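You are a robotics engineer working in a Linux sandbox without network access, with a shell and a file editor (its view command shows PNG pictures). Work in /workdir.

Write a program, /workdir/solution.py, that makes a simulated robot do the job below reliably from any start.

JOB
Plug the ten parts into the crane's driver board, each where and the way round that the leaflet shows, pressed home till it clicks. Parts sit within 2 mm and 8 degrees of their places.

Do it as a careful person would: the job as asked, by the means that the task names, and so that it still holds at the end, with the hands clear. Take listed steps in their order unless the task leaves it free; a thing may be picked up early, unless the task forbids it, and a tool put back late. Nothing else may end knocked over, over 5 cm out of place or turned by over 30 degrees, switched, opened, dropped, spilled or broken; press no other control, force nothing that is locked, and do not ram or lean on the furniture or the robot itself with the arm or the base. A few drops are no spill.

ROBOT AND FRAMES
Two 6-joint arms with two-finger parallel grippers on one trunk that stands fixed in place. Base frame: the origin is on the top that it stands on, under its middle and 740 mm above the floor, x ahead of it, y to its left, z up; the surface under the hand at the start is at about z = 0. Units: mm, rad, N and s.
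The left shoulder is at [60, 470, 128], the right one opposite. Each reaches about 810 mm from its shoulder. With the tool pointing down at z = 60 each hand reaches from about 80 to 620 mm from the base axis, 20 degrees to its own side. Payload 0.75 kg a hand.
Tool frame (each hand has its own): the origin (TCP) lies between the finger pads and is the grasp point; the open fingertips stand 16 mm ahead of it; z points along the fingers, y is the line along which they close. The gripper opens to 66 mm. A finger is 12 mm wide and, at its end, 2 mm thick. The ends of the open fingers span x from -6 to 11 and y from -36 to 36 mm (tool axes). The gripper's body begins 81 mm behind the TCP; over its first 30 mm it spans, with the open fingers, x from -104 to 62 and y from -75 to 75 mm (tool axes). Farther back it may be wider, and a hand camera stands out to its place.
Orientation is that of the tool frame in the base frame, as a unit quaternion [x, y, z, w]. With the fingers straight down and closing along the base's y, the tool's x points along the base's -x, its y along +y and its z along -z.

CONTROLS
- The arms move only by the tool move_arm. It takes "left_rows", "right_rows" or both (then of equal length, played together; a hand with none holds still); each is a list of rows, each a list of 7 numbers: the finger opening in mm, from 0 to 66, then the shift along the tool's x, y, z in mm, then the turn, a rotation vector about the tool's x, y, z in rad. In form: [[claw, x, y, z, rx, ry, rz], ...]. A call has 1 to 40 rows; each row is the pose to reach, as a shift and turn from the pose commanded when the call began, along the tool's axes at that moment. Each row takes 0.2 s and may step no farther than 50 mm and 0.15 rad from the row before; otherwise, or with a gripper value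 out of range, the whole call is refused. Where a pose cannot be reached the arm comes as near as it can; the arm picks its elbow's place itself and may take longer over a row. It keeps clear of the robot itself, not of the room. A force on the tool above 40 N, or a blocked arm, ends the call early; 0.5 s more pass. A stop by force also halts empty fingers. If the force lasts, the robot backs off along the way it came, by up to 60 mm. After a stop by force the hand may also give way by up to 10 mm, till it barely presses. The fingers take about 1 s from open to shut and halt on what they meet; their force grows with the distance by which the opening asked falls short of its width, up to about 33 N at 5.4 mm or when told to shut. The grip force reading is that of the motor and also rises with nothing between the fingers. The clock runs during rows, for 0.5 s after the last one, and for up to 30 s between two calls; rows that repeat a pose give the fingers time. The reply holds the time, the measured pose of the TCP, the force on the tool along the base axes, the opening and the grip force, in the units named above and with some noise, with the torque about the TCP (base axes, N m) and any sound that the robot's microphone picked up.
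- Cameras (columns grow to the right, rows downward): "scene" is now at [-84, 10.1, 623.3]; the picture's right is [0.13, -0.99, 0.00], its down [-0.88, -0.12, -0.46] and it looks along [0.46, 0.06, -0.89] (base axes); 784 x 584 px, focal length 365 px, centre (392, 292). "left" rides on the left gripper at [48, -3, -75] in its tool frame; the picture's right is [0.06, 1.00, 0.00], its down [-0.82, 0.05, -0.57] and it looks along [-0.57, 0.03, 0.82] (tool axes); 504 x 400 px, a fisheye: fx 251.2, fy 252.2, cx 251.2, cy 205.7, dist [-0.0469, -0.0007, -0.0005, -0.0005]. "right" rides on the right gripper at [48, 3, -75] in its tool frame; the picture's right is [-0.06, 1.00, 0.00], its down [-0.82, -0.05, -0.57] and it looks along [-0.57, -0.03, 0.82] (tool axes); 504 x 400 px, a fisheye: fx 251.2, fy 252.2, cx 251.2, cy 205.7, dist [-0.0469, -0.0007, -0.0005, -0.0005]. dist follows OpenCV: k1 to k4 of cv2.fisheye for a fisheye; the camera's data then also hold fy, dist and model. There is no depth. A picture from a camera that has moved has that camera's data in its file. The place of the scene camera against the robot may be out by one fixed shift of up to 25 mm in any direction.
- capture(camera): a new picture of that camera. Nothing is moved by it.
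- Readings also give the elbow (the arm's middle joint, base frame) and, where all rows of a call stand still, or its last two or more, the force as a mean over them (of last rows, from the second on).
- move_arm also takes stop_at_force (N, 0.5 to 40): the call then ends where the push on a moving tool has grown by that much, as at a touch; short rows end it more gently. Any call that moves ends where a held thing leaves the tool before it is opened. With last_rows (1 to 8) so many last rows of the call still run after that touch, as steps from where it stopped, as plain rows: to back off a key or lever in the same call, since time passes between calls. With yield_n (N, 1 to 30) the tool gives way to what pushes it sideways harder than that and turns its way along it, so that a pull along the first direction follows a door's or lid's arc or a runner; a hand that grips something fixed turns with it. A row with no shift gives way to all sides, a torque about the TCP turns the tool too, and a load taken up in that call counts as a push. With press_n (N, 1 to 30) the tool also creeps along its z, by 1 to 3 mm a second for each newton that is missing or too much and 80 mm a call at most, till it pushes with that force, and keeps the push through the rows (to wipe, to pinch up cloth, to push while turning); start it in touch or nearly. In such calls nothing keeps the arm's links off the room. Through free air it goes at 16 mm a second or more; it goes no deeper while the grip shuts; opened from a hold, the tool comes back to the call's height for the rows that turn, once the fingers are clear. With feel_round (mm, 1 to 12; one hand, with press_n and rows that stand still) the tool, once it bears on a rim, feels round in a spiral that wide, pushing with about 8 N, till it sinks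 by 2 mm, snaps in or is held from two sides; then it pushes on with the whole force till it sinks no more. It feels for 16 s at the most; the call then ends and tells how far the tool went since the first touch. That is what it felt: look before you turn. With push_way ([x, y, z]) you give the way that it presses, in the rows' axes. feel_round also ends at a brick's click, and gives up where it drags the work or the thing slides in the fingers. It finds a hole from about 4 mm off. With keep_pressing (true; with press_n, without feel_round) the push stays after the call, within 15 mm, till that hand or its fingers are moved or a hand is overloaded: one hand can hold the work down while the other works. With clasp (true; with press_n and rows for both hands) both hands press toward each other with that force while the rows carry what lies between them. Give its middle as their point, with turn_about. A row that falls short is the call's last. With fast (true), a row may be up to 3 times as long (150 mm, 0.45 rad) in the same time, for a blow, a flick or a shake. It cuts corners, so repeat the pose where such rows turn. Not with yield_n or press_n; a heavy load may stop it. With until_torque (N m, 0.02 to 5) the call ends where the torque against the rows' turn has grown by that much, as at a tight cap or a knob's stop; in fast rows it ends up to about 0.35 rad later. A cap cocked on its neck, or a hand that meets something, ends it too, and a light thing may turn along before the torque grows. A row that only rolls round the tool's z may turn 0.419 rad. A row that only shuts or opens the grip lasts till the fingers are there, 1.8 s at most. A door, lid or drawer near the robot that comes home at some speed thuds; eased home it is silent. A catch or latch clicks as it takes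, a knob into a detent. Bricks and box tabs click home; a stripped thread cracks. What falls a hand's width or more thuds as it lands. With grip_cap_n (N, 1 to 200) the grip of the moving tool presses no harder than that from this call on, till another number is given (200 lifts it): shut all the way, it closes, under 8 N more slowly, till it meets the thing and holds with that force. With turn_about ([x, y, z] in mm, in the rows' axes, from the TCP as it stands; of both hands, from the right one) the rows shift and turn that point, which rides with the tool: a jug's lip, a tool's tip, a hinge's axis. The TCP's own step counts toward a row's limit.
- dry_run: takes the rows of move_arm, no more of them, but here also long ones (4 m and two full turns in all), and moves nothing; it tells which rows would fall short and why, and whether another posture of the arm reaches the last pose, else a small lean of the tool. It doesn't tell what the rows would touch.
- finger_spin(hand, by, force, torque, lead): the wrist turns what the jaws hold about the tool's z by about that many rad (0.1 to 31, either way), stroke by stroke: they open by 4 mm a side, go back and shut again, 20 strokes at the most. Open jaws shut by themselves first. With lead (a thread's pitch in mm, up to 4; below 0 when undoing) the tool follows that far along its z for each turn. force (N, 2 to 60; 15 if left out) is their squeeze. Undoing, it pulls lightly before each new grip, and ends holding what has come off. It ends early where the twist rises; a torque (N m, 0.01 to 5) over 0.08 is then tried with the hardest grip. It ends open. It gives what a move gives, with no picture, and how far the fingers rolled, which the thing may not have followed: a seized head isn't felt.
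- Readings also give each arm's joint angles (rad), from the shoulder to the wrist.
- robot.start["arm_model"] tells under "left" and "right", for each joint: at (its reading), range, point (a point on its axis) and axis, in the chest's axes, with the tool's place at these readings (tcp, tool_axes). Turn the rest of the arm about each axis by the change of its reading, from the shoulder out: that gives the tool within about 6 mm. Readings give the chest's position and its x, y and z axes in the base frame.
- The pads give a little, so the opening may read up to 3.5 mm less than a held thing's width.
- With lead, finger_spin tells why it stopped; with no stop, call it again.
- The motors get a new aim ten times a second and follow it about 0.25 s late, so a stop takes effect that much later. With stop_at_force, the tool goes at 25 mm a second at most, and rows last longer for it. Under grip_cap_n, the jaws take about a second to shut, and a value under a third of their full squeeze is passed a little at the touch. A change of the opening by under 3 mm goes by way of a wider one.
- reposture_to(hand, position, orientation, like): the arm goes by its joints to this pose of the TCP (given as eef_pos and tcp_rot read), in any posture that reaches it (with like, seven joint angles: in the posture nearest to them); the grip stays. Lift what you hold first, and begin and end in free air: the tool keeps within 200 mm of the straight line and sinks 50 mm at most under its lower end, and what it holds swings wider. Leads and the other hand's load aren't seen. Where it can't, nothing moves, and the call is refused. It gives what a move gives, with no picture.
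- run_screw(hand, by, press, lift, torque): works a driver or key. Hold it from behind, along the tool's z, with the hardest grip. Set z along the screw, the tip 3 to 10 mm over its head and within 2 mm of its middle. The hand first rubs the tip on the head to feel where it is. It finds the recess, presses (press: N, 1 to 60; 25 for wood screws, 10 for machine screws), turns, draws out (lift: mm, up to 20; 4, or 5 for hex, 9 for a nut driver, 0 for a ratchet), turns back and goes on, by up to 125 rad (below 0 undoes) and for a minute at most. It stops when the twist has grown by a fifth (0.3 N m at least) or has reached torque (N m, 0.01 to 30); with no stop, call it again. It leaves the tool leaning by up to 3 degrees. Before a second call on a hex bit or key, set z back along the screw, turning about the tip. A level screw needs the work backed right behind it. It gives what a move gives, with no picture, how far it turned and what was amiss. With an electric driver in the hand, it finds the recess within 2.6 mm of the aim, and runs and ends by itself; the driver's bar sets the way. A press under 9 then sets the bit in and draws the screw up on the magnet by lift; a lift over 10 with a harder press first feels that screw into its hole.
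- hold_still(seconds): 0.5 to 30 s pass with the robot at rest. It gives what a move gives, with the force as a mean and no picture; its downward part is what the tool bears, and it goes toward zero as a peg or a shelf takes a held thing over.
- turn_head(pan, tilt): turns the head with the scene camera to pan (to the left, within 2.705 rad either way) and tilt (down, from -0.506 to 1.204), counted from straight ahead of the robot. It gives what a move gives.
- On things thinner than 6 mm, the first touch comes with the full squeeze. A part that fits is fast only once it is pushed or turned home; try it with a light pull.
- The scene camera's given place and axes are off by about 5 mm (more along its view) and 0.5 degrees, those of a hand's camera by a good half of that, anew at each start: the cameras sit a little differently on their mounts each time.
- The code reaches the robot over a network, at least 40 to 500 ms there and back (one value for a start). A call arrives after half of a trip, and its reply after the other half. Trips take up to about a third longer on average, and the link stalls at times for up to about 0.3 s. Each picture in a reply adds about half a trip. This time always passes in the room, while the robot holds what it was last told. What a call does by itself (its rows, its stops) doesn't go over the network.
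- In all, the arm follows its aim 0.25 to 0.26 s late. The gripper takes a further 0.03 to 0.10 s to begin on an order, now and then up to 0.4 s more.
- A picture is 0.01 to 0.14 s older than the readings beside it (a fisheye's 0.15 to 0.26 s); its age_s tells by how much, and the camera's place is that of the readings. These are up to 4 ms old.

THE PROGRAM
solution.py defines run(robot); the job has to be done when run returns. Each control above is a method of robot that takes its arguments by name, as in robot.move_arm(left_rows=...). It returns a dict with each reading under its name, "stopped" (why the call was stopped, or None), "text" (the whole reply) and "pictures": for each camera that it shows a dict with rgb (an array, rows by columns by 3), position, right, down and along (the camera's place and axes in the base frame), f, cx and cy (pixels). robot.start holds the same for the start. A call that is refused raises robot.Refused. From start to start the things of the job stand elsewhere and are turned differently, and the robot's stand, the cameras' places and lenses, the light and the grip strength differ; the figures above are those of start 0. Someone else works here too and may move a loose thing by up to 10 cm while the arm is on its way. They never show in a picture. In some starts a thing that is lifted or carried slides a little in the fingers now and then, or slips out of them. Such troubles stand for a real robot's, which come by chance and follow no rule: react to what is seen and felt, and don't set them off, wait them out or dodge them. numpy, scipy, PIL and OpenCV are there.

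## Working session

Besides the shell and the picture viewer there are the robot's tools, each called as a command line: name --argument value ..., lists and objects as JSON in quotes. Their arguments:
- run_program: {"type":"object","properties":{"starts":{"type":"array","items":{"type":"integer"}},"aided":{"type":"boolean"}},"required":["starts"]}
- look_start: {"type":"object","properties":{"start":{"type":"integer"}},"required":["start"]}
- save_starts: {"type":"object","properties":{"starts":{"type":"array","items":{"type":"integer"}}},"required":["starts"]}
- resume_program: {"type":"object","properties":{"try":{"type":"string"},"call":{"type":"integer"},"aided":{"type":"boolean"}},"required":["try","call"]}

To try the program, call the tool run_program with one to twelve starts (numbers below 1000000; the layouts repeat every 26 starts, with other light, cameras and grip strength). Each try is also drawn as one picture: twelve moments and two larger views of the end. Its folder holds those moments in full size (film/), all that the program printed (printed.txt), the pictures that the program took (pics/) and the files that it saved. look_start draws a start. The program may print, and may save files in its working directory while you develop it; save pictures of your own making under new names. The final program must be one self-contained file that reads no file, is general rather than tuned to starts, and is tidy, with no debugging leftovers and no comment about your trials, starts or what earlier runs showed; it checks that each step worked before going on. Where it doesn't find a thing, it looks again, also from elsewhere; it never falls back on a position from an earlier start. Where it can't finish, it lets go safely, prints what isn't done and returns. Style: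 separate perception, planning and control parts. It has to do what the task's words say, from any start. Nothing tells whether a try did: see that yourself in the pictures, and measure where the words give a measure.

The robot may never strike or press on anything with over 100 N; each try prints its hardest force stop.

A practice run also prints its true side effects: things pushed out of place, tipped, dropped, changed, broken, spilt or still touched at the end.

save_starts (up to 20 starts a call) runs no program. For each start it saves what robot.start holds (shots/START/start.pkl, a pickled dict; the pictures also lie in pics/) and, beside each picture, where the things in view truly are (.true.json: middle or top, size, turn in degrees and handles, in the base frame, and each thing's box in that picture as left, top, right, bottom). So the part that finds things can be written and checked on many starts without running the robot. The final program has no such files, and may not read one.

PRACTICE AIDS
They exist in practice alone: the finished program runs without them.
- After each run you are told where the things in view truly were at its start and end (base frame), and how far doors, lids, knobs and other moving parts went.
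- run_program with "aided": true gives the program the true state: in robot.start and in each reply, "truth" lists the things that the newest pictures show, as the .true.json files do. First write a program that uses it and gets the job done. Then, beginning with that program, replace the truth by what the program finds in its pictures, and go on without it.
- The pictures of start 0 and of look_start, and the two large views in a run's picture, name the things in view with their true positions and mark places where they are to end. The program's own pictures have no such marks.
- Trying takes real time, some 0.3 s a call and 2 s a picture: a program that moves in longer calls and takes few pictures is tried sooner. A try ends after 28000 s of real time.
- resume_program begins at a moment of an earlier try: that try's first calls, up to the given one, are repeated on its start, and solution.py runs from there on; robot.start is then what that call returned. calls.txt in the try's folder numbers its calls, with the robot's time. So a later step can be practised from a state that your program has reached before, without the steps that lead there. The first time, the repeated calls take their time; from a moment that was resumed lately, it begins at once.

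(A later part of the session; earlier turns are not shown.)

View /tmp/a.png

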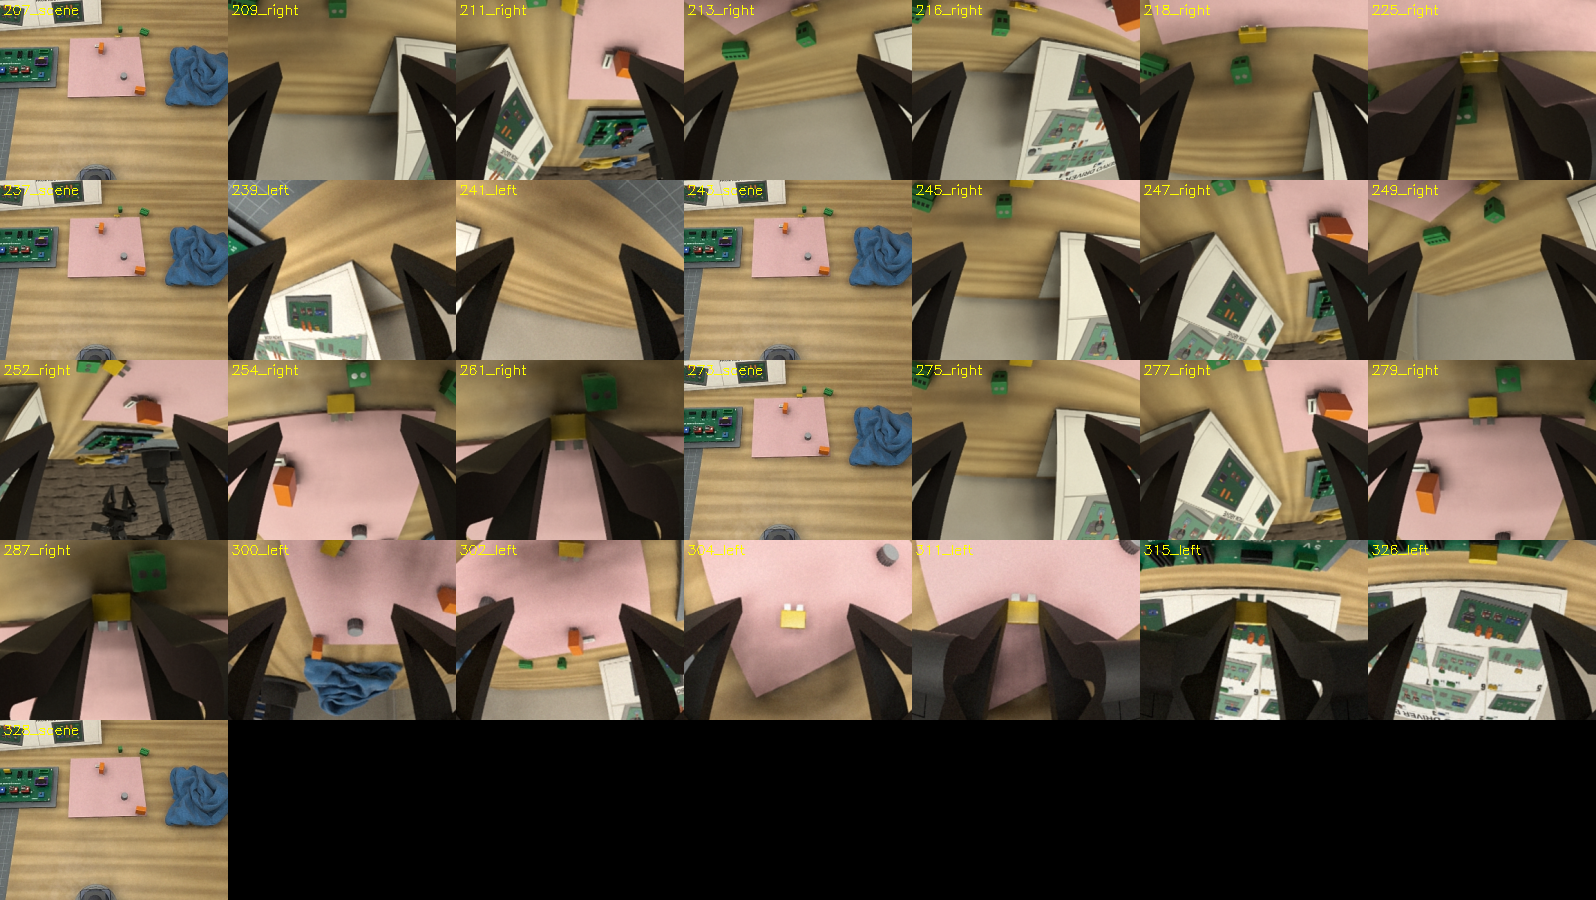

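View /tmp/b.png

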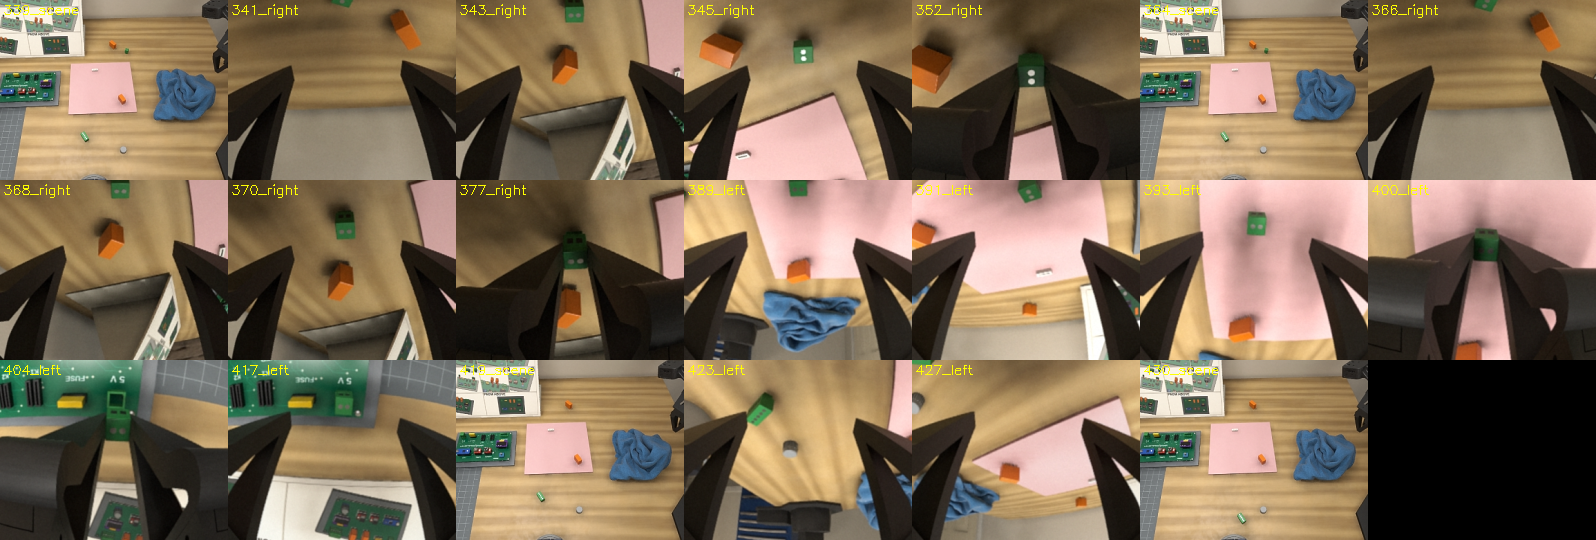

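View /tmp/c.png

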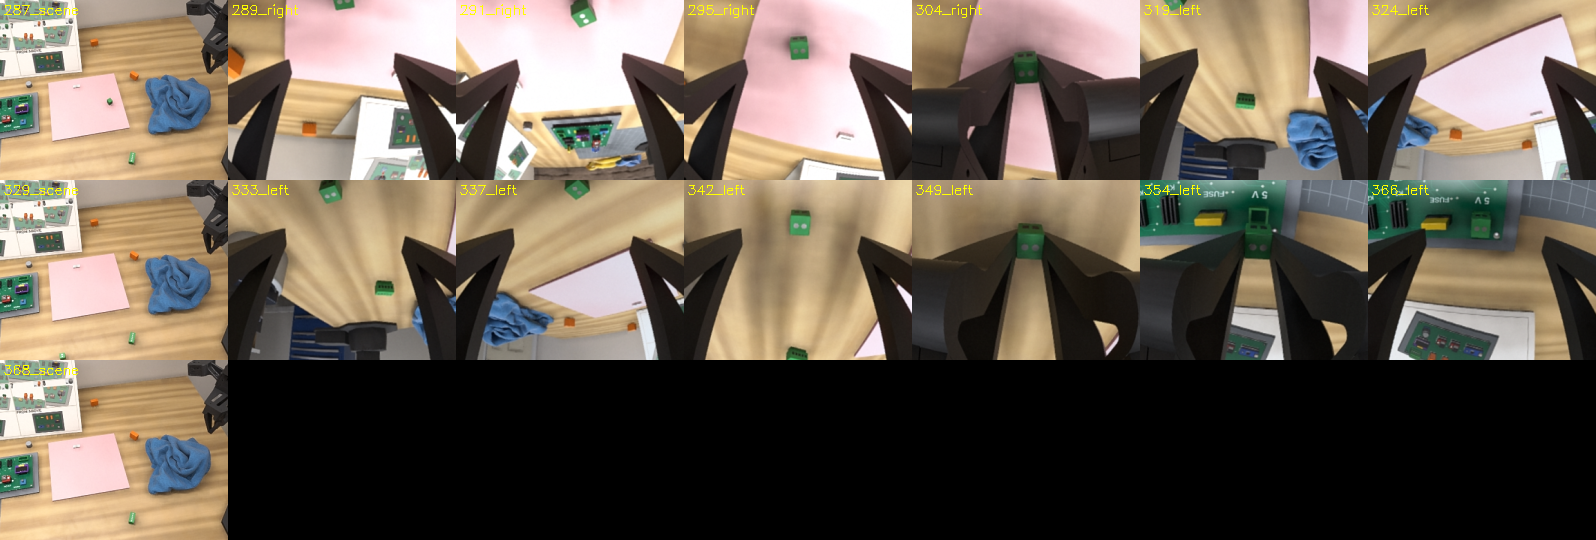

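run_program --starts '[152,153,154,155,156,157,158,159,160,161,162,163]'

```text
start 152: the program ran to its end; ended at 772 s after 572 calls; force stops 0; side effects: none; picture: runs/032_start152/film.png
truly, at the start (base frame, mm): processor module middle [219.0, -30.0, 9.0], turned 2.0 degrees; amplifier module middle [379.0, -116.0, 18.0], turned 69.0 degrees; amplifier module middle [327.0, -208.0, 12.0], turned 177.0 degrees; display module middle [323.0, 46.0, 14.0], turned -75.0 degrees; plug-in relay middle [302.0, -145.0, 20.0], turned 122.0 degrees; plug-in relay middle [264.0, -184.0, 14.0], turned 10.0 degrees; flat fuse middle [248.0, 96.0, 3.0], turned -87.0 degrees; short terminal plug middle [234.0, 9.0, 11.0], turned -148.0 degrees; long terminal plug middle [331.0, -94.0, 17.0], turned -82.0 degrees; speed knob middle [486.0, 177.0, 8.0], turned -165.0 degrees; blue club t-shirt middle [305.0, -315.0, 31.0], its own corners (two of the hem, then the upper outer ends) [[301.0, -311.0, 31.0], [307.0, -329.0, 1.0], [326.0, -258.0, 1.0], [361.0, -409.0, 1.0]], the middle of its top edge [373.0, -320.0, 2.0], 19% lying open; socketed circuit board middle [360.0, 225.0, 17.0], turned -90.0 degrees; antistatic parts board middle [360.0, -35.0, 6.0], turned -90.0 degrees; leaflet middle [622.0, 157.0, 133.0], turned -92.0 degrees
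truly, at the end (base frame, mm): processor module middle [332.0, 286.0, 29.0], turned -90.0 degrees; amplifier module middle [331.0, 238.0, 32.0], turned -90.0 degrees; amplifier module middle [331.0, 204.0, 32.0], turned -90.0 degrees; display module middle [359.0, 160.0, 28.0], turned -90.0 degrees; plug-in relay middle [395.0, 199.0, 34.0], turned -90.0 degrees; plug-in relay middle [395.0, 231.0, 34.0], turned -91.0 degrees; flat fuse middle [401.0, 267.0, 30.0], turned 90.0 degrees; short terminal plug middle [402.0, 301.0, 31.0], turned -90.0 degrees; long terminal plug middle [403.0, 157.0, 31.0], turned 90.0 degrees; speed knob middle [317.0, 158.0, 34.0], turned -153.0 degrees; blue club t-shirt middle [305.0, -315.0, 31.0], its own corners (two of the hem, then the upper outer ends) [[301.0, -311.0, 31.0], [307.0, -329.0, 1.0], [326.0, -258.0, 1.0], [361.0, -409.0, 1.0]], the middle of its top edge [373.0, -320.0, 2.0], 19% lying open; socketed circuit board middle [359.0, 226.0, 17.0], turned -90.0 degrees; antistatic parts board middle [360.0, -35.0, 6.0], turned -90.0 degrees; leaflet middle [622.0, 157.0, 133.0], turned -92.0 degrees; yellow duster middle [285.0, 758.0, 16.0], its own corners [[377.0, 855.0, 18.0], [365.0, 799.0, 16.0], [195.0, 679.0, 1.0], [239.0, 832.0, 1.0]], 33% lying open
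SLEW: the amplifier module is not where it was

start 153: the program ran to its end; ended at 781 s after 527 calls; force stops 0; side effects: none; picture: runs/032_start153/film.png
truly, at the start (base frame, mm): processor module middle [138.0, -128.0, 9.0], turned -115.0 degrees; amplifier module middle [268.0, 92.0, 9.0], turned -1.0 degrees; amplifier module middle [343.0, -139.0, 18.0], turned -5.0 degrees; display module middle [170.0, 16.0, 8.0], turned 24.0 degrees; plug-in relay middle [213.0, -128.0, 20.0], turned 130.0 degrees; plug-in relay middle [87.0, 62.0, 14.0], turned -135.0 degrees; flat fuse middle [288.0, -142.0, 9.0], turned 165.0 degrees; short terminal plug middle [385.0, -158.0, 11.0], turned -85.0 degrees; long terminal plug middle [422.0, 119.0, 11.0], turned -151.0 degrees; speed knob middle [317.0, 4.0, 14.0], turned 114.0 degrees; socketed circuit board middle [310.0, 225.0, 17.0], turned -90.0 degrees; antistatic parts board middle [310.0, -35.0, 6.0], turned -90.0 degrees; leaflet middle [566.0, 116.0, 133.0], turned -92.0 degrees; blue club t-shirt middle [255.0, -315.0, 31.0], its own corners (two of the hem, then the upper outer ends) [[251.0, -311.0, 31.0], [257.0, -329.0, 1.0], [276.0, -258.0, 1.0], [311.0, -409.0, 1.0]], the middle of its top edge [324.0, -319.0, 2.0], 19% lying open
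truly, at the end (base frame, mm): processor module middle [281.0, 286.0, 29.0], turned -90.0 degrees; amplifier module middle [281.0, 203.0, 32.0], turned -90.0 degrees; amplifier module middle [281.0, 237.0, 32.0], turned -89.0 degrees; display module middle [310.0, 160.0, 28.0], turned -90.0 degrees; plug-in relay middle [345.0, 232.0, 34.0], turned 91.0 degrees; plug-in relay middle [345.0, 200.0, 34.0], turned 90.0 degrees; flat fuse middle [351.0, 268.0, 30.0], turned 94.0 degrees; short terminal plug middle [351.0, 302.0, 31.0], turned 90.0 degrees; long terminal plug middle [354.0, 158.0, 31.0], turned -90.0 degrees; speed knob middle [268.0, 157.0, 34.0], turned 139.0 degrees; blue club t-shirt middle [255.0, -315.0, 31.0], its own corners (two of the hem, then the upper outer ends) [[251.0, -311.0, 31.0], [257.0, -329.0, 1.0], [276.0, -258.0, 1.0], [311.0, -409.0, 1.0]], the middle of its top edge [324.0, -319.0, 2.0], 19% lying open; socketed circuit board middle [309.0, 226.0, 17.0], turned -90.0 degrees; antistatic parts board middle [310.0, -35.0, 6.0], turned -90.0 degrees; leaflet middle [566.0, 116.0, 133.0], turned -92.0 degrees; yellow duster middle [235.0, 758.0, 16.0], its own corners [[326.0, 855.0, 18.0], [314.0, 799.0, 16.0], [144.0, 679.0, 1.0], [189.0, 832.0, 1.0]], 33% lying open

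start 154: the program ran to its end; ended at 990 s after 658 calls; force stops 0; side effects: none; picture: runs/032_start154/film.png
truly, at the start (base frame, mm): processor module middle [286.0, -291.0, 9.0], turned -159.0 degrees; amplifier module middle [153.0, -230.0, 12.0], turned 110.0 degrees; amplifier module middle [393.0, -282.0, 12.0], turned -140.0 degrees; display module middle [364.0, -131.0, 14.0], turned 16.0 degrees; plug-in relay middle [233.0, -178.0, 7.0], turned -106.0 degrees; plug-in relay middle [113.0, -143.0, 14.0], turned 49.0 degrees; flat fuse middle [178.0, -93.0, 3.0], turned 52.0 degrees; short terminal plug middle [469.0, 30.0, 11.0], turned 138.0 degrees; long terminal plug middle [301.0, -32.0, 17.0], turned 39.0 degrees; speed knob middle [532.0, -258.0, 8.0], turned -152.0 degrees; socketed circuit board middle [360.0, 125.0, 17.0], turned -90.0 degrees; antistatic parts board middle [360.0, -135.0, 6.0], turned -90.0 degrees; blue club t-shirt middle [305.0, -415.0, 31.0], its own corners (two of the hem, then the upper outer ends) [[301.0, -411.0, 31.0], [307.0, -429.0, 1.0], [326.0, -358.0, 1.0], [361.0, -509.0, 1.0]], the middle of its top edge [374.0, -419.0, 2.0], 19% lying open; leaflet middle [617.0, -9.0, 133.0], turned -94.0 degrees
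truly, at the end (base frame, mm): processor module middle [332.0, 186.0, 29.0], turned -90.0 degrees; amplifier module middle [332.0, 137.0, 32.0], turned -90.0 degrees; amplifier module middle [332.0, 103.0, 32.0], turned -90.0 degrees; display module middle [360.0, 59.0, 28.0], turned -90.0 degrees; plug-in relay middle [396.0, 131.0, 34.0], turned -91.0 degrees; plug-in relay middle [396.0, 99.0, 34.0], turned 90.0 degrees; flat fuse middle [402.0, 167.0, 30.0], turned 90.0 degrees; short terminal plug middle [402.0, 201.0, 31.0], turned 89.0 degrees; long terminal plug middle [404.0, 57.0, 31.0], turned 90.0 degrees; speed knob middle [318.0, 57.0, 34.0], turned -105.0 degrees; blue club t-shirt middle [305.0, -415.0, 31.0], its own corners (two of the hem, then the upper outer ends) [[301.0, -411.0, 31.0], [307.0, -429.0, 1.0], [326.0, -358.0, 1.0], [361.0, -509.0, 1.0]], the middle of its top edge [374.0, -419.0, 2.0], 19% lying open; socketed circuit board middle [360.0, 125.0, 17.0], turned -90.0 degrees; antistatic parts board middle [360.0, -135.0, 6.0], turned -90.0 degrees; yellow duster middle [285.0, 658.0, 16.0], its own corners [[376.0, 755.0, 18.0], [364.0, 699.0, 16.0], [195.0, 579.0, 1.0], [239.0, 732.0, 1.0]], 33% lying open; blue bench towel middle [145.0, 690.0, 16.0], its own corners [[125.0, 685.0, 1.0], [77.0, 613.0, 2.0], [191.0, 600.0, 1.0], [194.0, 841.0, 1.0]], 39% lying open

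start 155: the program ran to its end; ended at 850 s after 496 calls; force stops 0; side effects: none; picture: runs/032_start155/film.png
truly, at the start (base frame, mm): processor module middle [296.0, -207.0, 9.0], turned -2.0 degrees; amplifier module middle [363.0, 46.0, 18.0], turned -12.0 degrees; amplifier module middle [212.0, 18.0, 12.0], turned -144.0 degrees; display module middle [392.0, -46.0, 14.0], turned 174.0 degrees; plug-in relay middle [252.0, -106.0, 20.0], turned -111.0 degrees; plug-in relay middle [447.0, -35.0, 20.0], turned 78.0 degrees; flat fuse middle [184.0, 67.0, 3.0], turned 133.0 degrees; short terminal plug middle [365.0, -181.0, 11.0], turned 92.0 degrees; long terminal plug middle [504.0, -158.0, 11.0], turned -22.0 degrees; speed knob middle [407.0, 7.0, 14.0], turned -25.0 degrees; socketed circuit board middle [360.0, 225.0, 17.0], turned -90.0 degrees; blue club t-shirt middle [305.0, -315.0, 31.0], its own corners (two of the hem, then the upper outer ends) [[301.0, -311.0, 31.0], [307.0, -329.0, 1.0], [326.0, -258.0, 1.0], [361.0, -409.0, 1.0]], the middle of its top edge [373.0, -320.0, 2.0], 19% lying open; antistatic parts board middle [360.0, -35.0, 6.0], turned -90.0 degrees; leaflet middle [625.0, 93.0, 133.0], turned -88.0 degrees
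truly, at the end (base frame, mm): processor module middle [331.0, 286.0, 29.0], turned -90.0 degrees; amplifier module middle [332.0, 203.0, 32.0], turned -90.0 degrees; amplifier module middle [332.0, 237.0, 32.0], turned -90.0 degrees; display module middle [360.0, 159.0, 28.0], turned -90.0 degrees; plug-in relay middle [396.0, 199.0, 34.0], turned 90.0 degrees; plug-in relay middle [396.0, 231.0, 34.0], turned -90.0 degrees; flat fuse middle [402.0, 267.0, 30.0], turned 90.0 degrees; short terminal plug middle [401.0, 301.0, 31.0], turned 90.0 degrees; long terminal plug middle [404.0, 157.0, 31.0], turned 90.0 degrees; speed knob middle [318.0, 157.0, 34.0], turned 95.0 degrees; blue club t-shirt middle [305.0, -315.0, 31.0], its own corners (two of the hem, then the upper outer ends) [[301.0, -311.0, 31.0], [307.0, -329.0, 1.0], [326.0, -258.0, 1.0], [361.0, -409.0, 1.0]], the middle of its top edge [373.0, -320.0, 2.0], 19% lying open; socketed circuit board middle [360.0, 225.0, 17.0], turned -90.0 degrees; antistatic parts board middle [360.0, -35.0, 6.0], turned -90.0 degrees; yellow duster middle [285.0, 758.0, 16.0], its own corners [[377.0, 855.0, 18.0], [365.0, 799.0, 16.0], [195.0, 679.0, 1.0], [239.0, 832.0, 1.0]], 33% lying open; leaflet middle [625.0, 93.0, 133.0], turned -88.0 degrees

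start 156: the program ran to its end; ended at 765 s after 588 calls; force stops 0; side effects: none; picture: runs/032_start156/film.png
truly, at the start (base frame, mm): processor module middle [412.0, 52.0, 15.0], turned 108.0 degrees; amplifier module middle [145.0, 26.0, 12.0], turned 148.0 degrees; amplifier module middle [446.0, -176.0, 9.0], turned 158.0 degrees; display module middle [324.0, -89.0, 14.0], turned 149.0 degrees; plug-in relay middle [109.0, -29.0, 14.0], turned -169.0 degrees; plug-in relay middle [240.0, -12.0, 14.0], turned -170.0 degrees; flat fuse middle [552.0, -124.0, 3.0], turned 122.0 degrees; short terminal plug middle [352.0, 68.0, 17.0], turned 143.0 degrees; long terminal plug middle [285.0, -177.0, 7.0], turned 4.0 degrees; speed knob middle [327.0, -19.0, 14.0], turned 12.0 degrees; socketed circuit board middle [360.0, 225.0, 17.0], turned -90.0 degrees; blue club t-shirt middle [305.0, -315.0, 31.0], its own corners (two of the hem, then the upper outer ends) [[301.0, -311.0, 31.0], [307.0, -329.0, 1.0], [326.0, -258.0, 1.0], [361.0, -409.0, 1.0]], the middle of its top edge [373.0, -320.0, 2.0], 19% lying open; antistatic parts board middle [360.0, -35.0, 6.0], turned -90.0 degrees; leaflet middle [601.0, 189.0, 133.0], turned -89.0 degrees
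truly, at the end (base frame, mm): processor module middle [331.0, 286.0, 29.0], turned -90.0 degrees; amplifier module middle [332.0, 203.0, 32.0], turned -90.0 degrees; amplifier module middle [332.0, 237.0, 32.0], turned -90.0 degrees; display module middle [360.0, 159.0, 28.0], turned -90.0 degrees; plug-in relay middle [396.0, 199.0, 34.0], turned 90.0 degrees; plug-in relay middle [396.0, 231.0, 34.0], turned -90.0 degrees; flat fuse middle [401.0, 267.0, 30.0], turned 90.0 degrees; short terminal plug middle [401.0, 301.0, 31.0], turned 90.0 degrees; long terminal plug middle [404.0, 157.0, 31.0], turned -90.0 degrees; speed knob middle [318.0, 157.0, 34.0], turned 40.0 degrees; blue club t-shirt middle [305.0, -315.0, 31.0], its own corners (two of the hem, then the upper outer ends) [[301.0, -311.0, 31.0], [307.0, -329.0, 1.0], [326.0, -258.0, 1.0], [361.0, -409.0, 1.0]], the middle of its top edge [373.0, -320.0, 2.0], 19% lying open; socketed circuit board middle [360.0, 225.0, 17.0], turned -90.0 degrees; leaflet middle [601.0, 189.0, 133.0], turned -89.0 degrees; antistatic parts board middle [360.0, -35.0, 6.0], turned -90.0 degrees; yellow duster middle [285.0, 758.0, 16.0], its own corners [[377.0, 855.0, 18.0], [365.0, 799.0, 16.0], [195.0, 679.0, 1.0], [239.0, 832.0, 1.0]], 33% lying open

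start 157: the program ran to its end; ended at 838 s after 507 calls; force stops 0; side effects: none; picture: runs/032_start157/film.png
truly, at the start (base frame, mm): processor module middle [166.0, -77.0, 9.0], turned -85.0 degrees; amplifier module middle [442.0, -111.0, 12.0], turned 64.0 degrees; amplifier module middle [388.0, -128.0, 18.0], turned 5.0 degrees; display module middle [174.0, 4.0, 8.0], turned 77.0 degrees; plug-in relay middle [258.0, -207.0, 14.0], turned 162.0 degrees; plug-in relay middle [434.0, 56.0, 14.0], turned 33.0 degrees; flat fuse middle [390.0, 32.0, 9.0], turned 100.0 degrees; short terminal plug middle [266.0, 26.0, 17.0], turned -25.0 degrees; long terminal plug middle [403.0, -188.0, 11.0], turned 135.0 degrees; speed knob middle [323.0, 40.0, 14.0], turned 176.0 degrees; socketed circuit board middle [310.0, 225.0, 17.0], turned -90.0 degrees; blue club t-shirt middle [255.0, -315.0, 31.0], its own corners (two of the hem, then the upper outer ends) [[251.0, -311.0, 31.0], [257.0, -329.0, 1.0], [276.0, -258.0, 1.0], [311.0, -409.0, 1.0]], the middle of its top edge [324.0, -319.0, 2.0], 19% lying open; antistatic parts board middle [310.0, -35.0, 6.0], turned -90.0 degrees; leaflet middle [572.0, 136.0, 133.0], turned -91.0 degrees
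truly, at the end (base frame, mm): processor module middle [282.0, 286.0, 29.0], turned -90.0 degrees; amplifier module middle [282.0, 237.0, 32.0], turned -90.0 degrees; amplifier module middle [282.0, 203.0, 32.0], turned -90.0 degrees; display module middle [310.0, 159.0, 28.0], turned -90.0 degrees; plug-in relay middle [346.0, 199.0, 34.0], turned -90.0 degrees; plug-in relay middle [346.0, 231.0, 34.0], turned 90.0 degrees; flat fuse middle [352.0, 267.0, 30.0], turned 91.0 degrees; short terminal plug middle [352.0, 301.0, 31.0], turned 90.0 degrees; long terminal plug middle [354.0, 157.0, 31.0], turned -90.0 degrees; speed knob middle [268.0, 157.0, 34.0], turned -168.0 degrees; blue club t-shirt middle [255.0, -315.0, 31.0], its own corners (two of the hem, then the upper outer ends) [[251.0, -311.0, 31.0], [257.0, -329.0, 1.0], [276.0, -258.0, 1.0], [311.0, -409.0, 1.0]], the middle of its top edge [324.0, -319.0, 2.0], 19% lying open; socketed circuit board middle [310.0, 225.0, 17.0], turned -90.0 degrees; leaflet middle [572.0, 136.0, 133.0], turned -91.0 degrees; antistatic parts board middle [310.0, -35.0, 6.0], turned -90.0 degrees; yellow duster middle [235.0, 758.0, 16.0], its own corners [[326.0, 855.0, 18.0], [314.0, 799.0, 16.0], [144.0, 679.0, 1.0], [189.0, 832.0, 1.0]], 33% lying open

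start 158: the program ran to its end; ended at 934 s after 629 calls; force stops 0; side effects: none; picture: runs/032_start158/film.png
truly, at the start (base frame, mm): processor module middle [405.0, -48.0, 15.0], turned 14.0 degrees; amplifier module middle [194.0, 35.0, 12.0], turned -147.0 degrees; amplifier module middle [220.0, -165.0, 12.0], turned -168.0 degrees; display module middle [126.0, -93.0, 8.0], turned -142.0 degrees; plug-in relay middle [265.0, -189.0, 20.0], turned 33.0 degrees; plug-in relay middle [393.0, -143.0, 20.0], turned -89.0 degrees; flat fuse middle [242.0, -31.0, 6.0], turned -165.0 degrees; short terminal plug middle [412.0, -237.0, 11.0], turned 16.0 degrees; long terminal plug middle [310.0, 20.0, 17.0], turned -151.0 degrees; speed knob middle [306.0, -30.0, 14.0], turned 78.0 degrees; socketed circuit board middle [360.0, 175.0, 17.0], turned -90.0 degrees; antistatic parts board middle [360.0, -85.0, 6.0], turned -90.0 degrees; blue club t-shirt middle [305.0, -365.0, 31.0], its own corners (two of the hem, then the upper outer ends) [[301.0, -361.0, 31.0], [307.0, -379.0, 1.0], [326.0, -308.0, 1.0], [361.0, -459.0, 1.0]], the middle of its top edge [373.0, -370.0, 2.0], 19% lying open; leaflet middle [605.0, 100.0, 133.0], turned -94.0 degrees
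truly, at the end (base frame, mm): processor module middle [332.0, 236.0, 29.0], turned -90.0 degrees; amplifier module middle [332.0, 153.0, 32.0], turned -90.0 degrees; amplifier module middle [332.0, 187.0, 32.0], turned -90.0 degrees; display module middle [360.0, 109.0, 28.0], turned -90.0 degrees; plug-in relay middle [396.0, 181.0, 34.0], turned 90.0 degrees; plug-in relay middle [396.0, 149.0, 34.0], turned 90.0 degrees; flat fuse middle [402.0, 217.0, 30.0], turned 91.0 degrees; short terminal plug middle [402.0, 251.0, 31.0], turned 90.0 degrees; long terminal plug middle [404.0, 107.0, 31.0], turned 90.0 degrees; speed knob middle [318.0, 107.0, 34.0], turned 107.0 degrees; blue club t-shirt middle [305.0, -365.0, 31.0], its own corners (two of the hem, then the upper outer ends) [[301.0, -361.0, 31.0], [307.0, -379.0, 1.0], [326.0, -308.0, 1.0], [361.0, -459.0, 1.0]], the middle of its top edge [373.0, -370.0, 2.0], 19% lying open; socketed circuit board middle [360.0, 175.0, 17.0], turned -90.0 degrees; antistatic parts board middle [360.0, -81.0, 6.0], turned -91.0 degrees; yellow duster middle [285.0, 708.0, 16.0], its own corners [[377.0, 805.0, 18.0], [365.0, 749.0, 16.0], [195.0, 629.0, 1.0], [239.0, 782.0, 1.0]], 33% lying open; blue bench towel middle [145.0, 740.0, 16.0], its own corners [[126.0, 735.0, 1.0], [77.0, 663.0, 2.0], [191.0, 650.0, 1.0], [194.0, 891.0, 1.0]], 39% lying open; leaflet middle [605.0, 100.0, 133.0], turned -94.0 degrees
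display: the display module gives way to the side

start 159: the program ran to its end; ended at 1036 s after 762 calls; force stops 0; side effects: none; picture: runs/032_start159/film.png
truly, at the start (base frame, mm): processor module middle [184.0, -63.0, 9.0], turned 47.0 degrees; amplifier module middle [250.0, -281.0, 11.0], turned -92.0 degrees; amplifier module middle [478.0, -50.0, 12.0], turned -92.0 degrees; display module middle [194.0, -138.0, 8.0], turned -33.0 degrees; plug-in relay middle [327.0, -93.0, 20.0], turned 160.0 degrees; plug-in relay middle [396.0, -1.0, 16.0], turned 176.0 degrees; flat fuse middle [254.0, -14.0, 7.0], turned -158.0 degrees; short terminal plug middle [452.0, -269.0, 7.0], turned -102.0 degrees; long terminal plug middle [387.0, -156.0, 17.0], turned 171.0 degrees; speed knob middle [479.0, -127.0, 11.0], turned -179.0 degrees; socketed circuit board middle [360.0, 125.0, 17.0], turned -90.0 degrees; antistatic parts board middle [360.0, -135.0, 6.0], turned -90.0 degrees; leaflet middle [622.0, 88.0, 133.0], turned -87.0 degrees; blue club t-shirt middle [305.0, -415.0, 31.0], its own corners (two of the hem, then the upper outer ends) [[301.0, -411.0, 31.0], [307.0, -429.0, 1.0], [326.0, -358.0, 1.0], [361.0, -509.0, 1.0]], the middle of its top edge [374.0, -419.0, 2.0], 19% lying open
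truly, at the end (base frame, mm): processor module middle [332.0, 186.0, 29.0], turned -90.0 degrees; amplifier module middle [332.0, 103.0, 32.0], turned -90.0 degrees; amplifier module middle [332.0, 137.0, 32.0], turned -90.0 degrees; display module middle [360.0, 59.0, 28.0], turned -90.0 degrees; plug-in relay middle [396.0, 99.0, 34.0], turned -90.0 degrees; plug-in relay middle [396.0, 131.0, 34.0], turned -90.0 degrees; flat fuse middle [402.0, 167.0, 30.0], turned 90.0 degrees; short terminal plug middle [402.0, 201.0, 31.0], turned 90.0 degrees; long terminal plug middle [404.0, 57.0, 31.0], turned -90.0 degrees; speed knob middle [318.0, 57.0, 34.0], turned -101.0 degrees; blue club t-shirt middle [305.0, -415.0, 31.0], its own corners (two of the hem, then the upper outer ends) [[301.0, -411.0, 31.0], [307.0, -429.0, 1.0], [326.0, -358.0, 1.0], [361.0, -509.0, 1.0]], the middle of its top edge [374.0, -419.0, 2.0], 19% lying open; socketed circuit board middle [360.0, 125.0, 17.0], turned -90.0 degrees; antistatic parts board middle [360.0, -135.0, 6.0], turned -90.0 degrees; yellow duster middle [285.0, 658.0, 16.0], its own corners [[376.0, 755.0, 18.0], [364.0, 699.0, 16.0], [195.0, 579.0, 1.0], [239.0, 732.0, 1.0]], 33% lying open; blue bench towel middle [145.0, 690.0, 16.0], its own corners [[125.0, 685.0, 1.0], [77.0, 613.0, 2.0], [191.0, 600.0, 1.0], [194.0, 841.0, 1.0]], 39% lying open; leaflet middle [622.0, 88.0, 133.0], turned -87.0 degrees

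start 160: the program ran to its end; ended at 746 s after 519 calls; force stops 0; side effects: none; picture: runs/032_start160/film.png
truly, at the start (base frame, mm): processor module middle [77.0, -27.0, 9.0], turned -75.0 degrees; amplifier module middle [278.0, -170.0, 9.0], turned 129.0 degrees; amplifier module middle [383.0, -88.0, 18.0], turned 129.0 degrees; display module middle [244.0, 37.0, 14.0], turned -106.0 degrees; plug-in relay middle [264.0, -22.0, 20.0], turned -172.0 degrees; plug-in relay middle [409.0, 35.0, 20.0], turned -113.0 degrees; flat fuse middle [438.0, -52.0, 3.0], turned -117.0 degrees; short terminal plug middle [438.0, 188.0, 11.0], turned -100.0 degrees; long terminal plug middle [416.0, -160.0, 14.0], turned -64.0 degrees; speed knob middle [239.0, 87.0, 12.0], turned 83.0 degrees; blue club t-shirt middle [255.0, -315.0, 31.0], its own corners (two of the hem, then the upper outer ends) [[251.0, -311.0, 31.0], [257.0, -329.0, 1.0], [276.0, -258.0, 1.0], [311.0, -409.0, 1.0]], the middle of its top edge [323.0, -320.0, 2.0], 19% lying open; socketed circuit board middle [310.0, 225.0, 17.0], turned -90.0 degrees; antistatic parts board middle [310.0, -35.0, 6.0], turned -90.0 degrees; leaflet middle [577.0, 77.0, 133.0], turned -91.0 degrees
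truly, at the end (base frame, mm): processor module middle [282.0, 286.0, 29.0], turned -90.0 degrees; amplifier module middle [282.0, 203.0, 32.0], turned -90.0 degrees; amplifier module middle [282.0, 237.0, 32.0], turned -90.0 degrees; display module middle [310.0, 159.0, 28.0], turned -90.0 degrees; plug-in relay middle [346.0, 199.0, 34.0], turned -90.0 degrees; plug-in relay middle [346.0, 231.0, 34.0], turned -90.0 degrees; flat fuse middle [352.0, 267.0, 30.0], turned 90.0 degrees; short terminal plug middle [352.0, 301.0, 31.0], turned -90.0 degrees; long terminal plug middle [354.0, 157.0, 31.0], turned 90.0 degrees; speed knob middle [268.0, 157.0, 34.0], turned 114.0 degrees; blue club t-shirt middle [255.0, -315.0, 31.0], its own corners (two of the hem, then the upper outer ends) [[251.0, -311.0, 31.0], [257.0, -329.0, 1.0], [276.0, -258.0, 1.0], [311.0, -409.0, 1.0]], the middle of its top edge [323.0, -320.0, 2.0], 19% lying open; socketed circuit board middle [310.0, 225.0, 17.0], turned -90.0 degrees; antistatic parts board middle [310.0, -35.0, 6.0], turned -90.0 degrees; yellow duster middle [235.0, 758.0, 16.0], its own corners [[327.0, 855.0, 18.0], [315.0, 799.0, 16.0], [145.0, 679.0, 1.0], [189.0, 832.0, 1.0]], 33% lying open; leaflet middle [577.0, 77.0, 133.0], turned -91.0 degrees
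SERVOS: the long terminal plug does not sit in the fingers as it should

start 161: the program ran to its end; ended at 779 s after 510 calls; force stops 0; side effects: none; picture: runs/032_start161/film.png
truly, at the start (base frame, mm): processor module middle [486.0, -51.0, 9.0], turned -100.0 degrees; amplifier module middle [208.0, 48.0, 12.0], turned -72.0 degrees; amplifier module middle [439.0, -237.0, 12.0], turned 159.0 degrees; display module middle [290.0, -188.0, 8.0], turned -19.0 degrees; plug-in relay middle [540.0, -110.0, 14.0], turned 178.0 degrees; plug-in relay middle [463.0, 99.0, 7.0], turned -146.0 degrees; flat fuse middle [404.0, -25.0, 9.0], turned -112.0 degrees; short terminal plug middle [393.0, 52.0, 17.0], turned 123.0 degrees; long terminal plug middle [135.0, -43.0, 11.0], turned -36.0 degrees; speed knob middle [319.0, -87.0, 14.0], turned 138.0 degrees; blue club t-shirt middle [305.0, -315.0, 31.0], its own corners (two of the hem, then the upper outer ends) [[301.0, -311.0, 31.0], [307.0, -329.0, 1.0], [326.0, -258.0, 1.0], [361.0, -409.0, 1.0]], the middle of its top edge [373.0, -320.0, 2.0], 19% lying open; antistatic parts board middle [360.0, -35.0, 6.0], turned -90.0 degrees; socketed circuit board middle [360.0, 225.0, 17.0], turned -90.0 degrees; leaflet middle [623.0, 165.0, 133.0], turned -90.0 degrees
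truly, at the end (base frame, mm): processor module middle [332.0, 286.0, 29.0], turned -90.0 degrees; amplifier module middle [332.0, 237.0, 32.0], turned -90.0 degrees; amplifier module middle [332.0, 203.0, 32.0], turned -89.0 degrees; display module middle [360.0, 159.0, 28.0], turned -90.0 degrees; plug-in relay middle [396.0, 231.0, 34.0], turned 89.0 degrees; plug-in relay middle [396.0, 199.0, 34.0], turned -90.0 degrees; flat fuse middle [402.0, 267.0, 30.0], turned 90.0 degrees; short terminal plug middle [402.0, 301.0, 31.0], turned 90.0 degrees; long terminal plug middle [404.0, 157.0, 31.0], turned -90.0 degrees; speed knob middle [318.0, 157.0, 34.0], turned 167.0 degrees; blue club t-shirt middle [305.0, -315.0, 31.0], its own corners (two of the hem, then the upper outer ends) [[301.0, -311.0, 31.0], [307.0, -329.0, 1.0], [326.0, -258.0, 1.0], [361.0, -409.0, 1.0]], the middle of its top edge [373.0, -320.0, 2.0], 19% lying open; socketed circuit board middle [360.0, 225.0, 17.0], turned -90.0 degrees; antistatic parts board middle [360.0, -35.0, 6.0], turned -90.0 degrees; leaflet middle [623.0, 165.0, 133.0], turned -90.0 degrees; yellow duster middle [285.0, 758.0, 16.0], its own corners [[377.0, 855.0, 18.0], [365.0, 799.0, 16.0], [195.0, 679.0, 1.0], [239.0, 832.0, 1.0]], 33% lying open

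start 162: the program ran to its end; ended at 671 s after 518 calls; force stops 0; side effects: none; picture: runs/032_start162/film.png
truly, at the start (base frame, mm): processor module middle [247.0, -44.0, 15.0], turned -111.0 degrees; amplifier module middle [373.0, -131.0, 18.0], turned -84.0 degrees; amplifier module middle [149.0, -119.0, 12.0], turned -113.0 degrees; display module middle [442.0, -44.0, 14.0], turned 82.0 degrees; plug-in relay middle [314.0, -147.0, 20.0], turned 56.0 degrees; plug-in relay middle [393.0, -194.0, 14.0], turned 51.0 degrees; flat fuse middle [488.0, 38.0, 3.0], turned -114.0 degrees; short terminal plug middle [310.0, 45.0, 17.0], turned 85.0 degrees; long terminal plug middle [310.0, -28.0, 17.0], turned 159.0 degrees; speed knob middle [245.0, 59.0, 14.0], turned 113.0 degrees; socketed circuit board middle [360.0, 225.0, 17.0], turned -90.0 degrees; antistatic parts board middle [350.0, -35.0, 6.0], turned -90.0 degrees; blue club t-shirt middle [305.0, -315.0, 31.0], its own corners (two of the hem, then the upper outer ends) [[301.0, -311.0, 31.0], [307.0, -329.0, 1.0], [326.0, -258.0, 1.0], [361.0, -409.0, 1.0]], the middle of its top edge [374.0, -319.0, 2.0], 19% lying open; leaflet middle [628.0, 128.0, 133.0], turned -90.0 degrees
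truly, at the end (base frame, mm): processor module middle [332.0, 286.0, 29.0], turned -90.0 degrees; amplifier module middle [332.0, 237.0, 32.0], turned -90.0 degrees; amplifier module middle [332.0, 203.0, 32.0], turned -90.0 degrees; display module middle [360.0, 159.0, 28.0], turned -90.0 degrees; plug-in relay middle [396.0, 199.0, 34.0], turned -90.0 degrees; plug-in relay middle [396.0, 231.0, 34.0], turned -91.0 degrees; flat fuse middle [402.0, 267.0, 30.0], turned 90.0 degrees; short terminal plug middle [402.0, 301.0, 31.0], turned 89.0 degrees; long terminal plug middle [404.0, 157.0, 31.0], turned 90.0 degrees; speed knob middle [318.0, 157.0, 34.0], turned 141.0 degrees; blue club t-shirt middle [305.0, -315.0, 31.0], its own corners (two of the hem, then the upper outer ends) [[301.0, -311.0, 31.0], [307.0, -329.0, 1.0], [326.0, -258.0, 1.0], [361.0, -409.0, 1.0]], the middle of its top edge [374.0, -319.0, 2.0], 19% lying open; socketed circuit board middle [360.0, 225.0, 17.0], turned -90.0 degrees; antistatic parts board middle [350.0, -35.0, 6.0], turned -90.0 degrees; yellow duster middle [285.0, 758.0, 16.0], its own corners [[376.0, 855.0, 18.0], [364.0, 799.0, 16.0], [194.0, 679.0, 1.0], [239.0, 832.0, 1.0]], 33% lying open; leaflet middle [628.0, 128.0, 133.0], turned -90.0 degrees

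start 163: the program ran to its end; ended at 840 s after 524 calls; force stops 0; side effects: none; picture: runs/032_start163/film.png
truly, at the start (base frame, mm): processor module middle [459.0, -207.0, 9.0], turned -132.0 degrees; amplifier module middle [315.0, -91.0, 18.0], turned 69.0 degrees; amplifier module middle [208.0, -125.0, 12.0], turned -90.0 degrees; display module middle [304.0, -156.0, 11.0], turned 136.0 degrees; plug-in relay middle [258.0, 69.0, 20.0], turned 87.0 degrees; plug-in relay middle [401.0, -124.0, 20.0], turned -24.0 degrees; flat fuse middle [326.0, 60.0, 9.0], turned -44.0 degrees; short terminal plug middle [224.0, -38.0, 11.0], turned 7.0 degrees; long terminal plug middle [169.0, -52.0, 11.0], turned -21.0 degrees; speed knob middle [404.0, 77.0, 14.0], turned 13.0 degrees; socketed circuit board middle [360.0, 225.0, 17.0], turned -90.0 degrees; antistatic parts board middle [360.0, -35.0, 6.0], turned -90.0 degrees; blue club t-shirt middle [305.0, -315.0, 31.0], its own corners (two of the hem, then the upper outer ends) [[301.0, -311.0, 31.0], [307.0, -329.0, 1.0], [326.0, -258.0, 1.0], [361.0, -409.0, 1.0]], the middle of its top edge [374.0, -319.0, 2.0], 19% lying open; leaflet middle [614.0, 107.0, 133.0], turned -94.0 degrees
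truly, at the end (base frame, mm): processor module middle [332.0, 286.0, 29.0], turned -90.0 degrees; amplifier module middle [332.0, 237.0, 32.0], turned -90.0 degrees; amplifier module middle [332.0, 203.0, 32.0], turned -90.0 degrees; display module middle [360.0, 159.0, 28.0], turned -90.0 degrees; plug-in relay middle [396.0, 199.0, 34.0], turned 90.0 degrees; plug-in relay middle [396.0, 231.0, 34.0], turned 90.0 degrees; flat fuse middle [402.0, 267.0, 30.0], turned 90.0 degrees; short terminal plug middle [402.0, 301.0, 31.0], turned 90.0 degrees; long terminal plug middle [404.0, 157.0, 31.0], turned -90.0 degrees; speed knob middle [318.0, 157.0, 34.0], turned 45.0 degrees; blue club t-shirt middle [305.0, -315.0, 31.0], its own corners (two of the hem, then the upper outer ends) [[301.0, -311.0, 31.0], [307.0, -329.0, 1.0], [326.0, -258.0, 1.0], [361.0, -409.0, 1.0]], the middle of its top edge [374.0, -319.0, 2.0], 19% lying open; socketed circuit board middle [360.0, 225.0, 17.0], turned -90.0 degrees; antistatic parts board middle [360.0, -35.0, 6.0], turned -90.0 degrees; yellow duster middle [285.0, 758.0, 16.0], its own corners [[376.0, 855.0, 18.0], [364.0, 799.0, 16.0], [194.0, 679.0, 1.0], [239.0, 832.0, 1.0]], 33% lying open; leaflet middle [614.0, 107.0, 133.0], turned -94.0 degrees
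```

run_program --starts '[164,177,203]'

```text
start 164: the program ran to its end; ended at 714 s after 520 calls; force stops 0; side effects: none; picture: runs/033_start164/film.png
truly, at the start (base frame, mm): processor module middle [217.0, 30.0, 9.0], turned 166.0 degrees; amplifier module middle [376.0, 12.0, 18.0], turned -152.0 degrees; amplifier module middle [464.0, -205.0, 12.0], turned 90.0 degrees; display module middle [456.0, -114.0, 14.0], turned -67.0 degrees; plug-in relay middle [219.0, -64.0, 14.0], turned -9.0 degrees; plug-in relay middle [276.0, 30.0, 20.0], turned 83.0 degrees; flat fuse middle [359.0, -169.0, 3.0], turned 28.0 degrees; short terminal plug middle [495.0, -62.0, 11.0], turned 44.0 degrees; long terminal plug middle [355.0, -54.0, 17.0], turned 122.0 degrees; speed knob middle [446.0, 79.0, 14.0], turned 32.0 degrees; antistatic parts board middle [360.0, -35.0, 6.0], turned -90.0 degrees; blue club t-shirt middle [305.0, -315.0, 31.0], its own corners (two of the hem, then the upper outer ends) [[301.0, -311.0, 31.0], [307.0, -329.0, 1.0], [326.0, -258.0, 1.0], [361.0, -409.0, 1.0]], the middle of its top edge [374.0, -319.0, 2.0], 19% lying open; socketed circuit board middle [360.0, 225.0, 17.0], turned -90.0 degrees; leaflet middle [624.0, 122.0, 133.0], turned -91.0 degrees
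truly, at the end (base frame, mm): processor module middle [332.0, 286.0, 29.0], turned -90.0 degrees; amplifier module middle [332.0, 203.0, 32.0], turned -90.0 degrees; amplifier module middle [332.0, 237.0, 32.0], turned -90.0 degrees; display module middle [360.0, 159.0, 28.0], turned -90.0 degrees; plug-in relay middle [396.0, 231.0, 34.0], turned 90.0 degrees; plug-in relay middle [396.0, 199.0, 34.0], turned 90.0 degrees; flat fuse middle [402.0, 267.0, 30.0], turned 90.0 degrees; short terminal plug middle [402.0, 301.0, 31.0], turned 90.0 degrees; long terminal plug middle [404.0, 157.0, 31.0], turned 90.0 degrees; speed knob middle [318.0, 157.0, 34.0], turned 45.0 degrees; blue club t-shirt middle [305.0, -315.0, 31.0], its own corners (two of the hem, then the upper outer ends) [[301.0, -311.0, 31.0], [307.0, -329.0, 1.0], [326.0, -258.0, 1.0], [361.0, -409.0, 1.0]], the middle of its top edge [374.0, -319.0, 2.0], 19% lying open; socketed circuit board middle [360.0, 225.0, 17.0], turned -90.0 degrees; antistatic parts board middle [360.0, -35.0, 6.0], turned -90.0 degrees; yellow duster middle [285.0, 758.0, 16.0], its own corners [[376.0, 855.0, 18.0], [364.0, 799.0, 16.0], [194.0, 679.0, 1.0], [239.0, 832.0, 1.0]], 33% lying open; leaflet middle [624.0, 122.0, 133.0], turned -91.0 degrees

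start 177: the program ran to its end; ended at 1192 s after 710 calls; force stops 0; side effects: none; picture: runs/033_start177/film.png
truly, at the start (base frame, mm): processor module middle [335.0, -160.0, 15.0], turned -5.0 degrees; amplifier module middle [384.0, -81.0, 18.0], turned 159.0 degrees; amplifier module middle [234.0, -94.0, 12.0], turned 175.0 degrees; display module middle [204.0, -228.0, 8.0], turned 147.0 degrees; plug-in relay middle [452.0, -52.0, 20.0], turned -21.0 degrees; plug-in relay middle [440.0, -201.0, 20.0], turned -159.0 degrees; flat fuse middle [483.0, -140.0, 3.0], turned 25.0 degrees; short terminal plug middle [326.0, -314.0, 11.0], turned -139.0 degrees; long terminal plug middle [266.0, -280.0, 11.0], turned -164.0 degrees; speed knob middle [496.0, -267.0, 8.0], turned 29.0 degrees; socketed circuit board middle [360.0, 125.0, 17.0], turned -90.0 degrees; blue club t-shirt middle [305.0, -415.0, 31.0], its own corners (two of the hem, then the upper outer ends) [[301.0, -411.0, 31.0], [307.0, -429.0, 1.0], [326.0, -358.0, 1.0], [361.0, -509.0, 1.0]], the middle of its top edge [373.0, -420.0, 2.0], 19% lying open; leaflet middle [616.0, 38.0, 133.0], turned -88.0 degrees; antistatic parts board middle [360.0, -135.0, 6.0], turned -90.0 degrees
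truly, at the end (base frame, mm): processor module middle [331.0, 186.0, 29.0], turned -90.0 degrees; amplifier module middle [332.0, 137.0, 32.0], turned -91.0 degrees; amplifier module middle [332.0, 103.0, 32.0], turned -90.0 degrees; display module middle [360.0, 59.0, 28.0], turned -90.0 degrees; plug-in relay middle [396.0, 131.0, 34.0], turned 90.0 degrees; plug-in relay middle [396.0, 99.0, 34.0], turned -90.0 degrees; flat fuse middle [401.0, 167.0, 30.0], turned 90.0 degrees; short terminal plug middle [401.0, 201.0, 31.0], turned -90.0 degrees; long terminal plug middle [404.0, 57.0, 31.0], turned -90.0 degrees; speed knob middle [318.0, 57.0, 34.0], turned 134.0 degrees; blue club t-shirt middle [305.0, -415.0, 31.0], its own corners (two of the hem, then the upper outer ends) [[301.0, -411.0, 31.0], [307.0, -429.0, 1.0], [326.0, -358.0, 1.0], [361.0, -509.0, 1.0]], the middle of its top edge [373.0, -420.0, 2.0], 19% lying open; socketed circuit board middle [360.0, 125.0, 17.0], turned -90.0 degrees; antistatic parts board middle [359.0, -135.0, 6.0], turned -90.0 degrees; yellow duster middle [285.0, 658.0, 16.0], its own corners [[377.0, 755.0, 18.0], [365.0, 699.0, 16.0], [195.0, 579.0, 1.0], [239.0, 732.0, 1.0]], 33% lying open; blue bench towel middle [145.0, 690.0, 16.0], its own corners [[126.0, 685.0, 1.0], [77.0, 613.0, 2.0], [191.0, 600.0, 1.0], [194.0, 841.0, 1.0]], 39% lying open

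start 203: the program ran to its end; ended at 867 s after 695 calls; force stops 0; side effects: none; picture: runs/033_start203/film.png
truly, at the start (base frame, mm): processor module middle [335.0, -160.0, 15.0], turned -5.0 degrees; amplifier module middle [384.0, -81.0, 18.0], turned 159.0 degrees; amplifier module middle [234.0, -94.0, 12.0], turned 175.0 degrees; display module middle [204.0, -228.0, 8.0], turned 147.0 degrees; plug-in relay middle [452.0, -52.0, 20.0], turned -21.0 degrees; plug-in relay middle [440.0, -201.0, 20.0], turned -159.0 degrees; flat fuse middle [483.0, -140.0, 3.0], turned 25.0 degrees; short terminal plug middle [326.0, -314.0, 11.0], turned -139.0 degrees; long terminal plug middle [266.0, -280.0, 11.0], turned -164.0 degrees; speed knob middle [496.0, -267.0, 8.0], turned 29.0 degrees; socketed circuit board middle [360.0, 125.0, 17.0], turned -90.0 degrees; blue club t-shirt middle [305.0, -415.0, 31.0], its own corners (two of the hem, then the upper outer ends) [[301.0, -411.0, 31.0], [307.0, -429.0, 1.0], [326.0, -358.0, 1.0], [361.0, -509.0, 1.0]], the middle of its top edge [373.0, -420.0, 2.0], 19% lying open; antistatic parts board middle [360.0, -135.0, 6.0], turned -90.0 degrees; leaflet middle [616.0, 38.0, 133.0], turned -88.0 degrees
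truly, at the end (base frame, mm): processor module middle [332.0, 186.0, 29.0], turned -90.0 degrees; amplifier module middle [332.0, 137.0, 32.0], turned -90.0 degrees; amplifier module middle [332.0, 103.0, 32.0], turned -90.0 degrees; display module middle [360.0, 59.0, 28.0], turned -90.0 degrees; plug-in relay middle [396.0, 99.0, 34.0], turned 90.0 degrees; plug-in relay middle [396.0, 131.0, 34.0], turned -90.0 degrees; flat fuse middle [402.0, 167.0, 30.0], turned 90.0 degrees; short terminal plug middle [402.0, 201.0, 31.0], turned -90.0 degrees; long terminal plug middle [404.0, 57.0, 31.0], turned -90.0 degrees; speed knob middle [318.0, 57.0, 34.0], turned 114.0 degrees; blue club t-shirt middle [305.0, -415.0, 31.0], its own corners (two of the hem, then the upper outer ends) [[301.0, -411.0, 31.0], [307.0, -429.0, 1.0], [326.0, -358.0, 1.0], [361.0, -509.0, 1.0]], the middle of its top edge [373.0, -420.0, 2.0], 19% lying open; socketed circuit board middle [360.0, 125.0, 17.0], turned -90.0 degrees; antistatic parts board middle [359.0, -135.0, 6.0], turned -90.0 degrees; yellow duster middle [285.0, 658.0, 16.0], its own corners [[377.0, 755.0, 18.0], [365.0, 699.0, 16.0], [195.0, 579.0, 1.0], [239.0, 732.0, 1.0]], 33% lying open; blue bench towel middle [145.0, 690.0, 16.0], its own corners [[126.0, 685.0, 1.0], [77.0, 613.0, 2.0], [191.0, 600.0, 1.0], [194.0, 841.0, 1.0]], 39% lying open
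CPU: the processor module is not where it was
```

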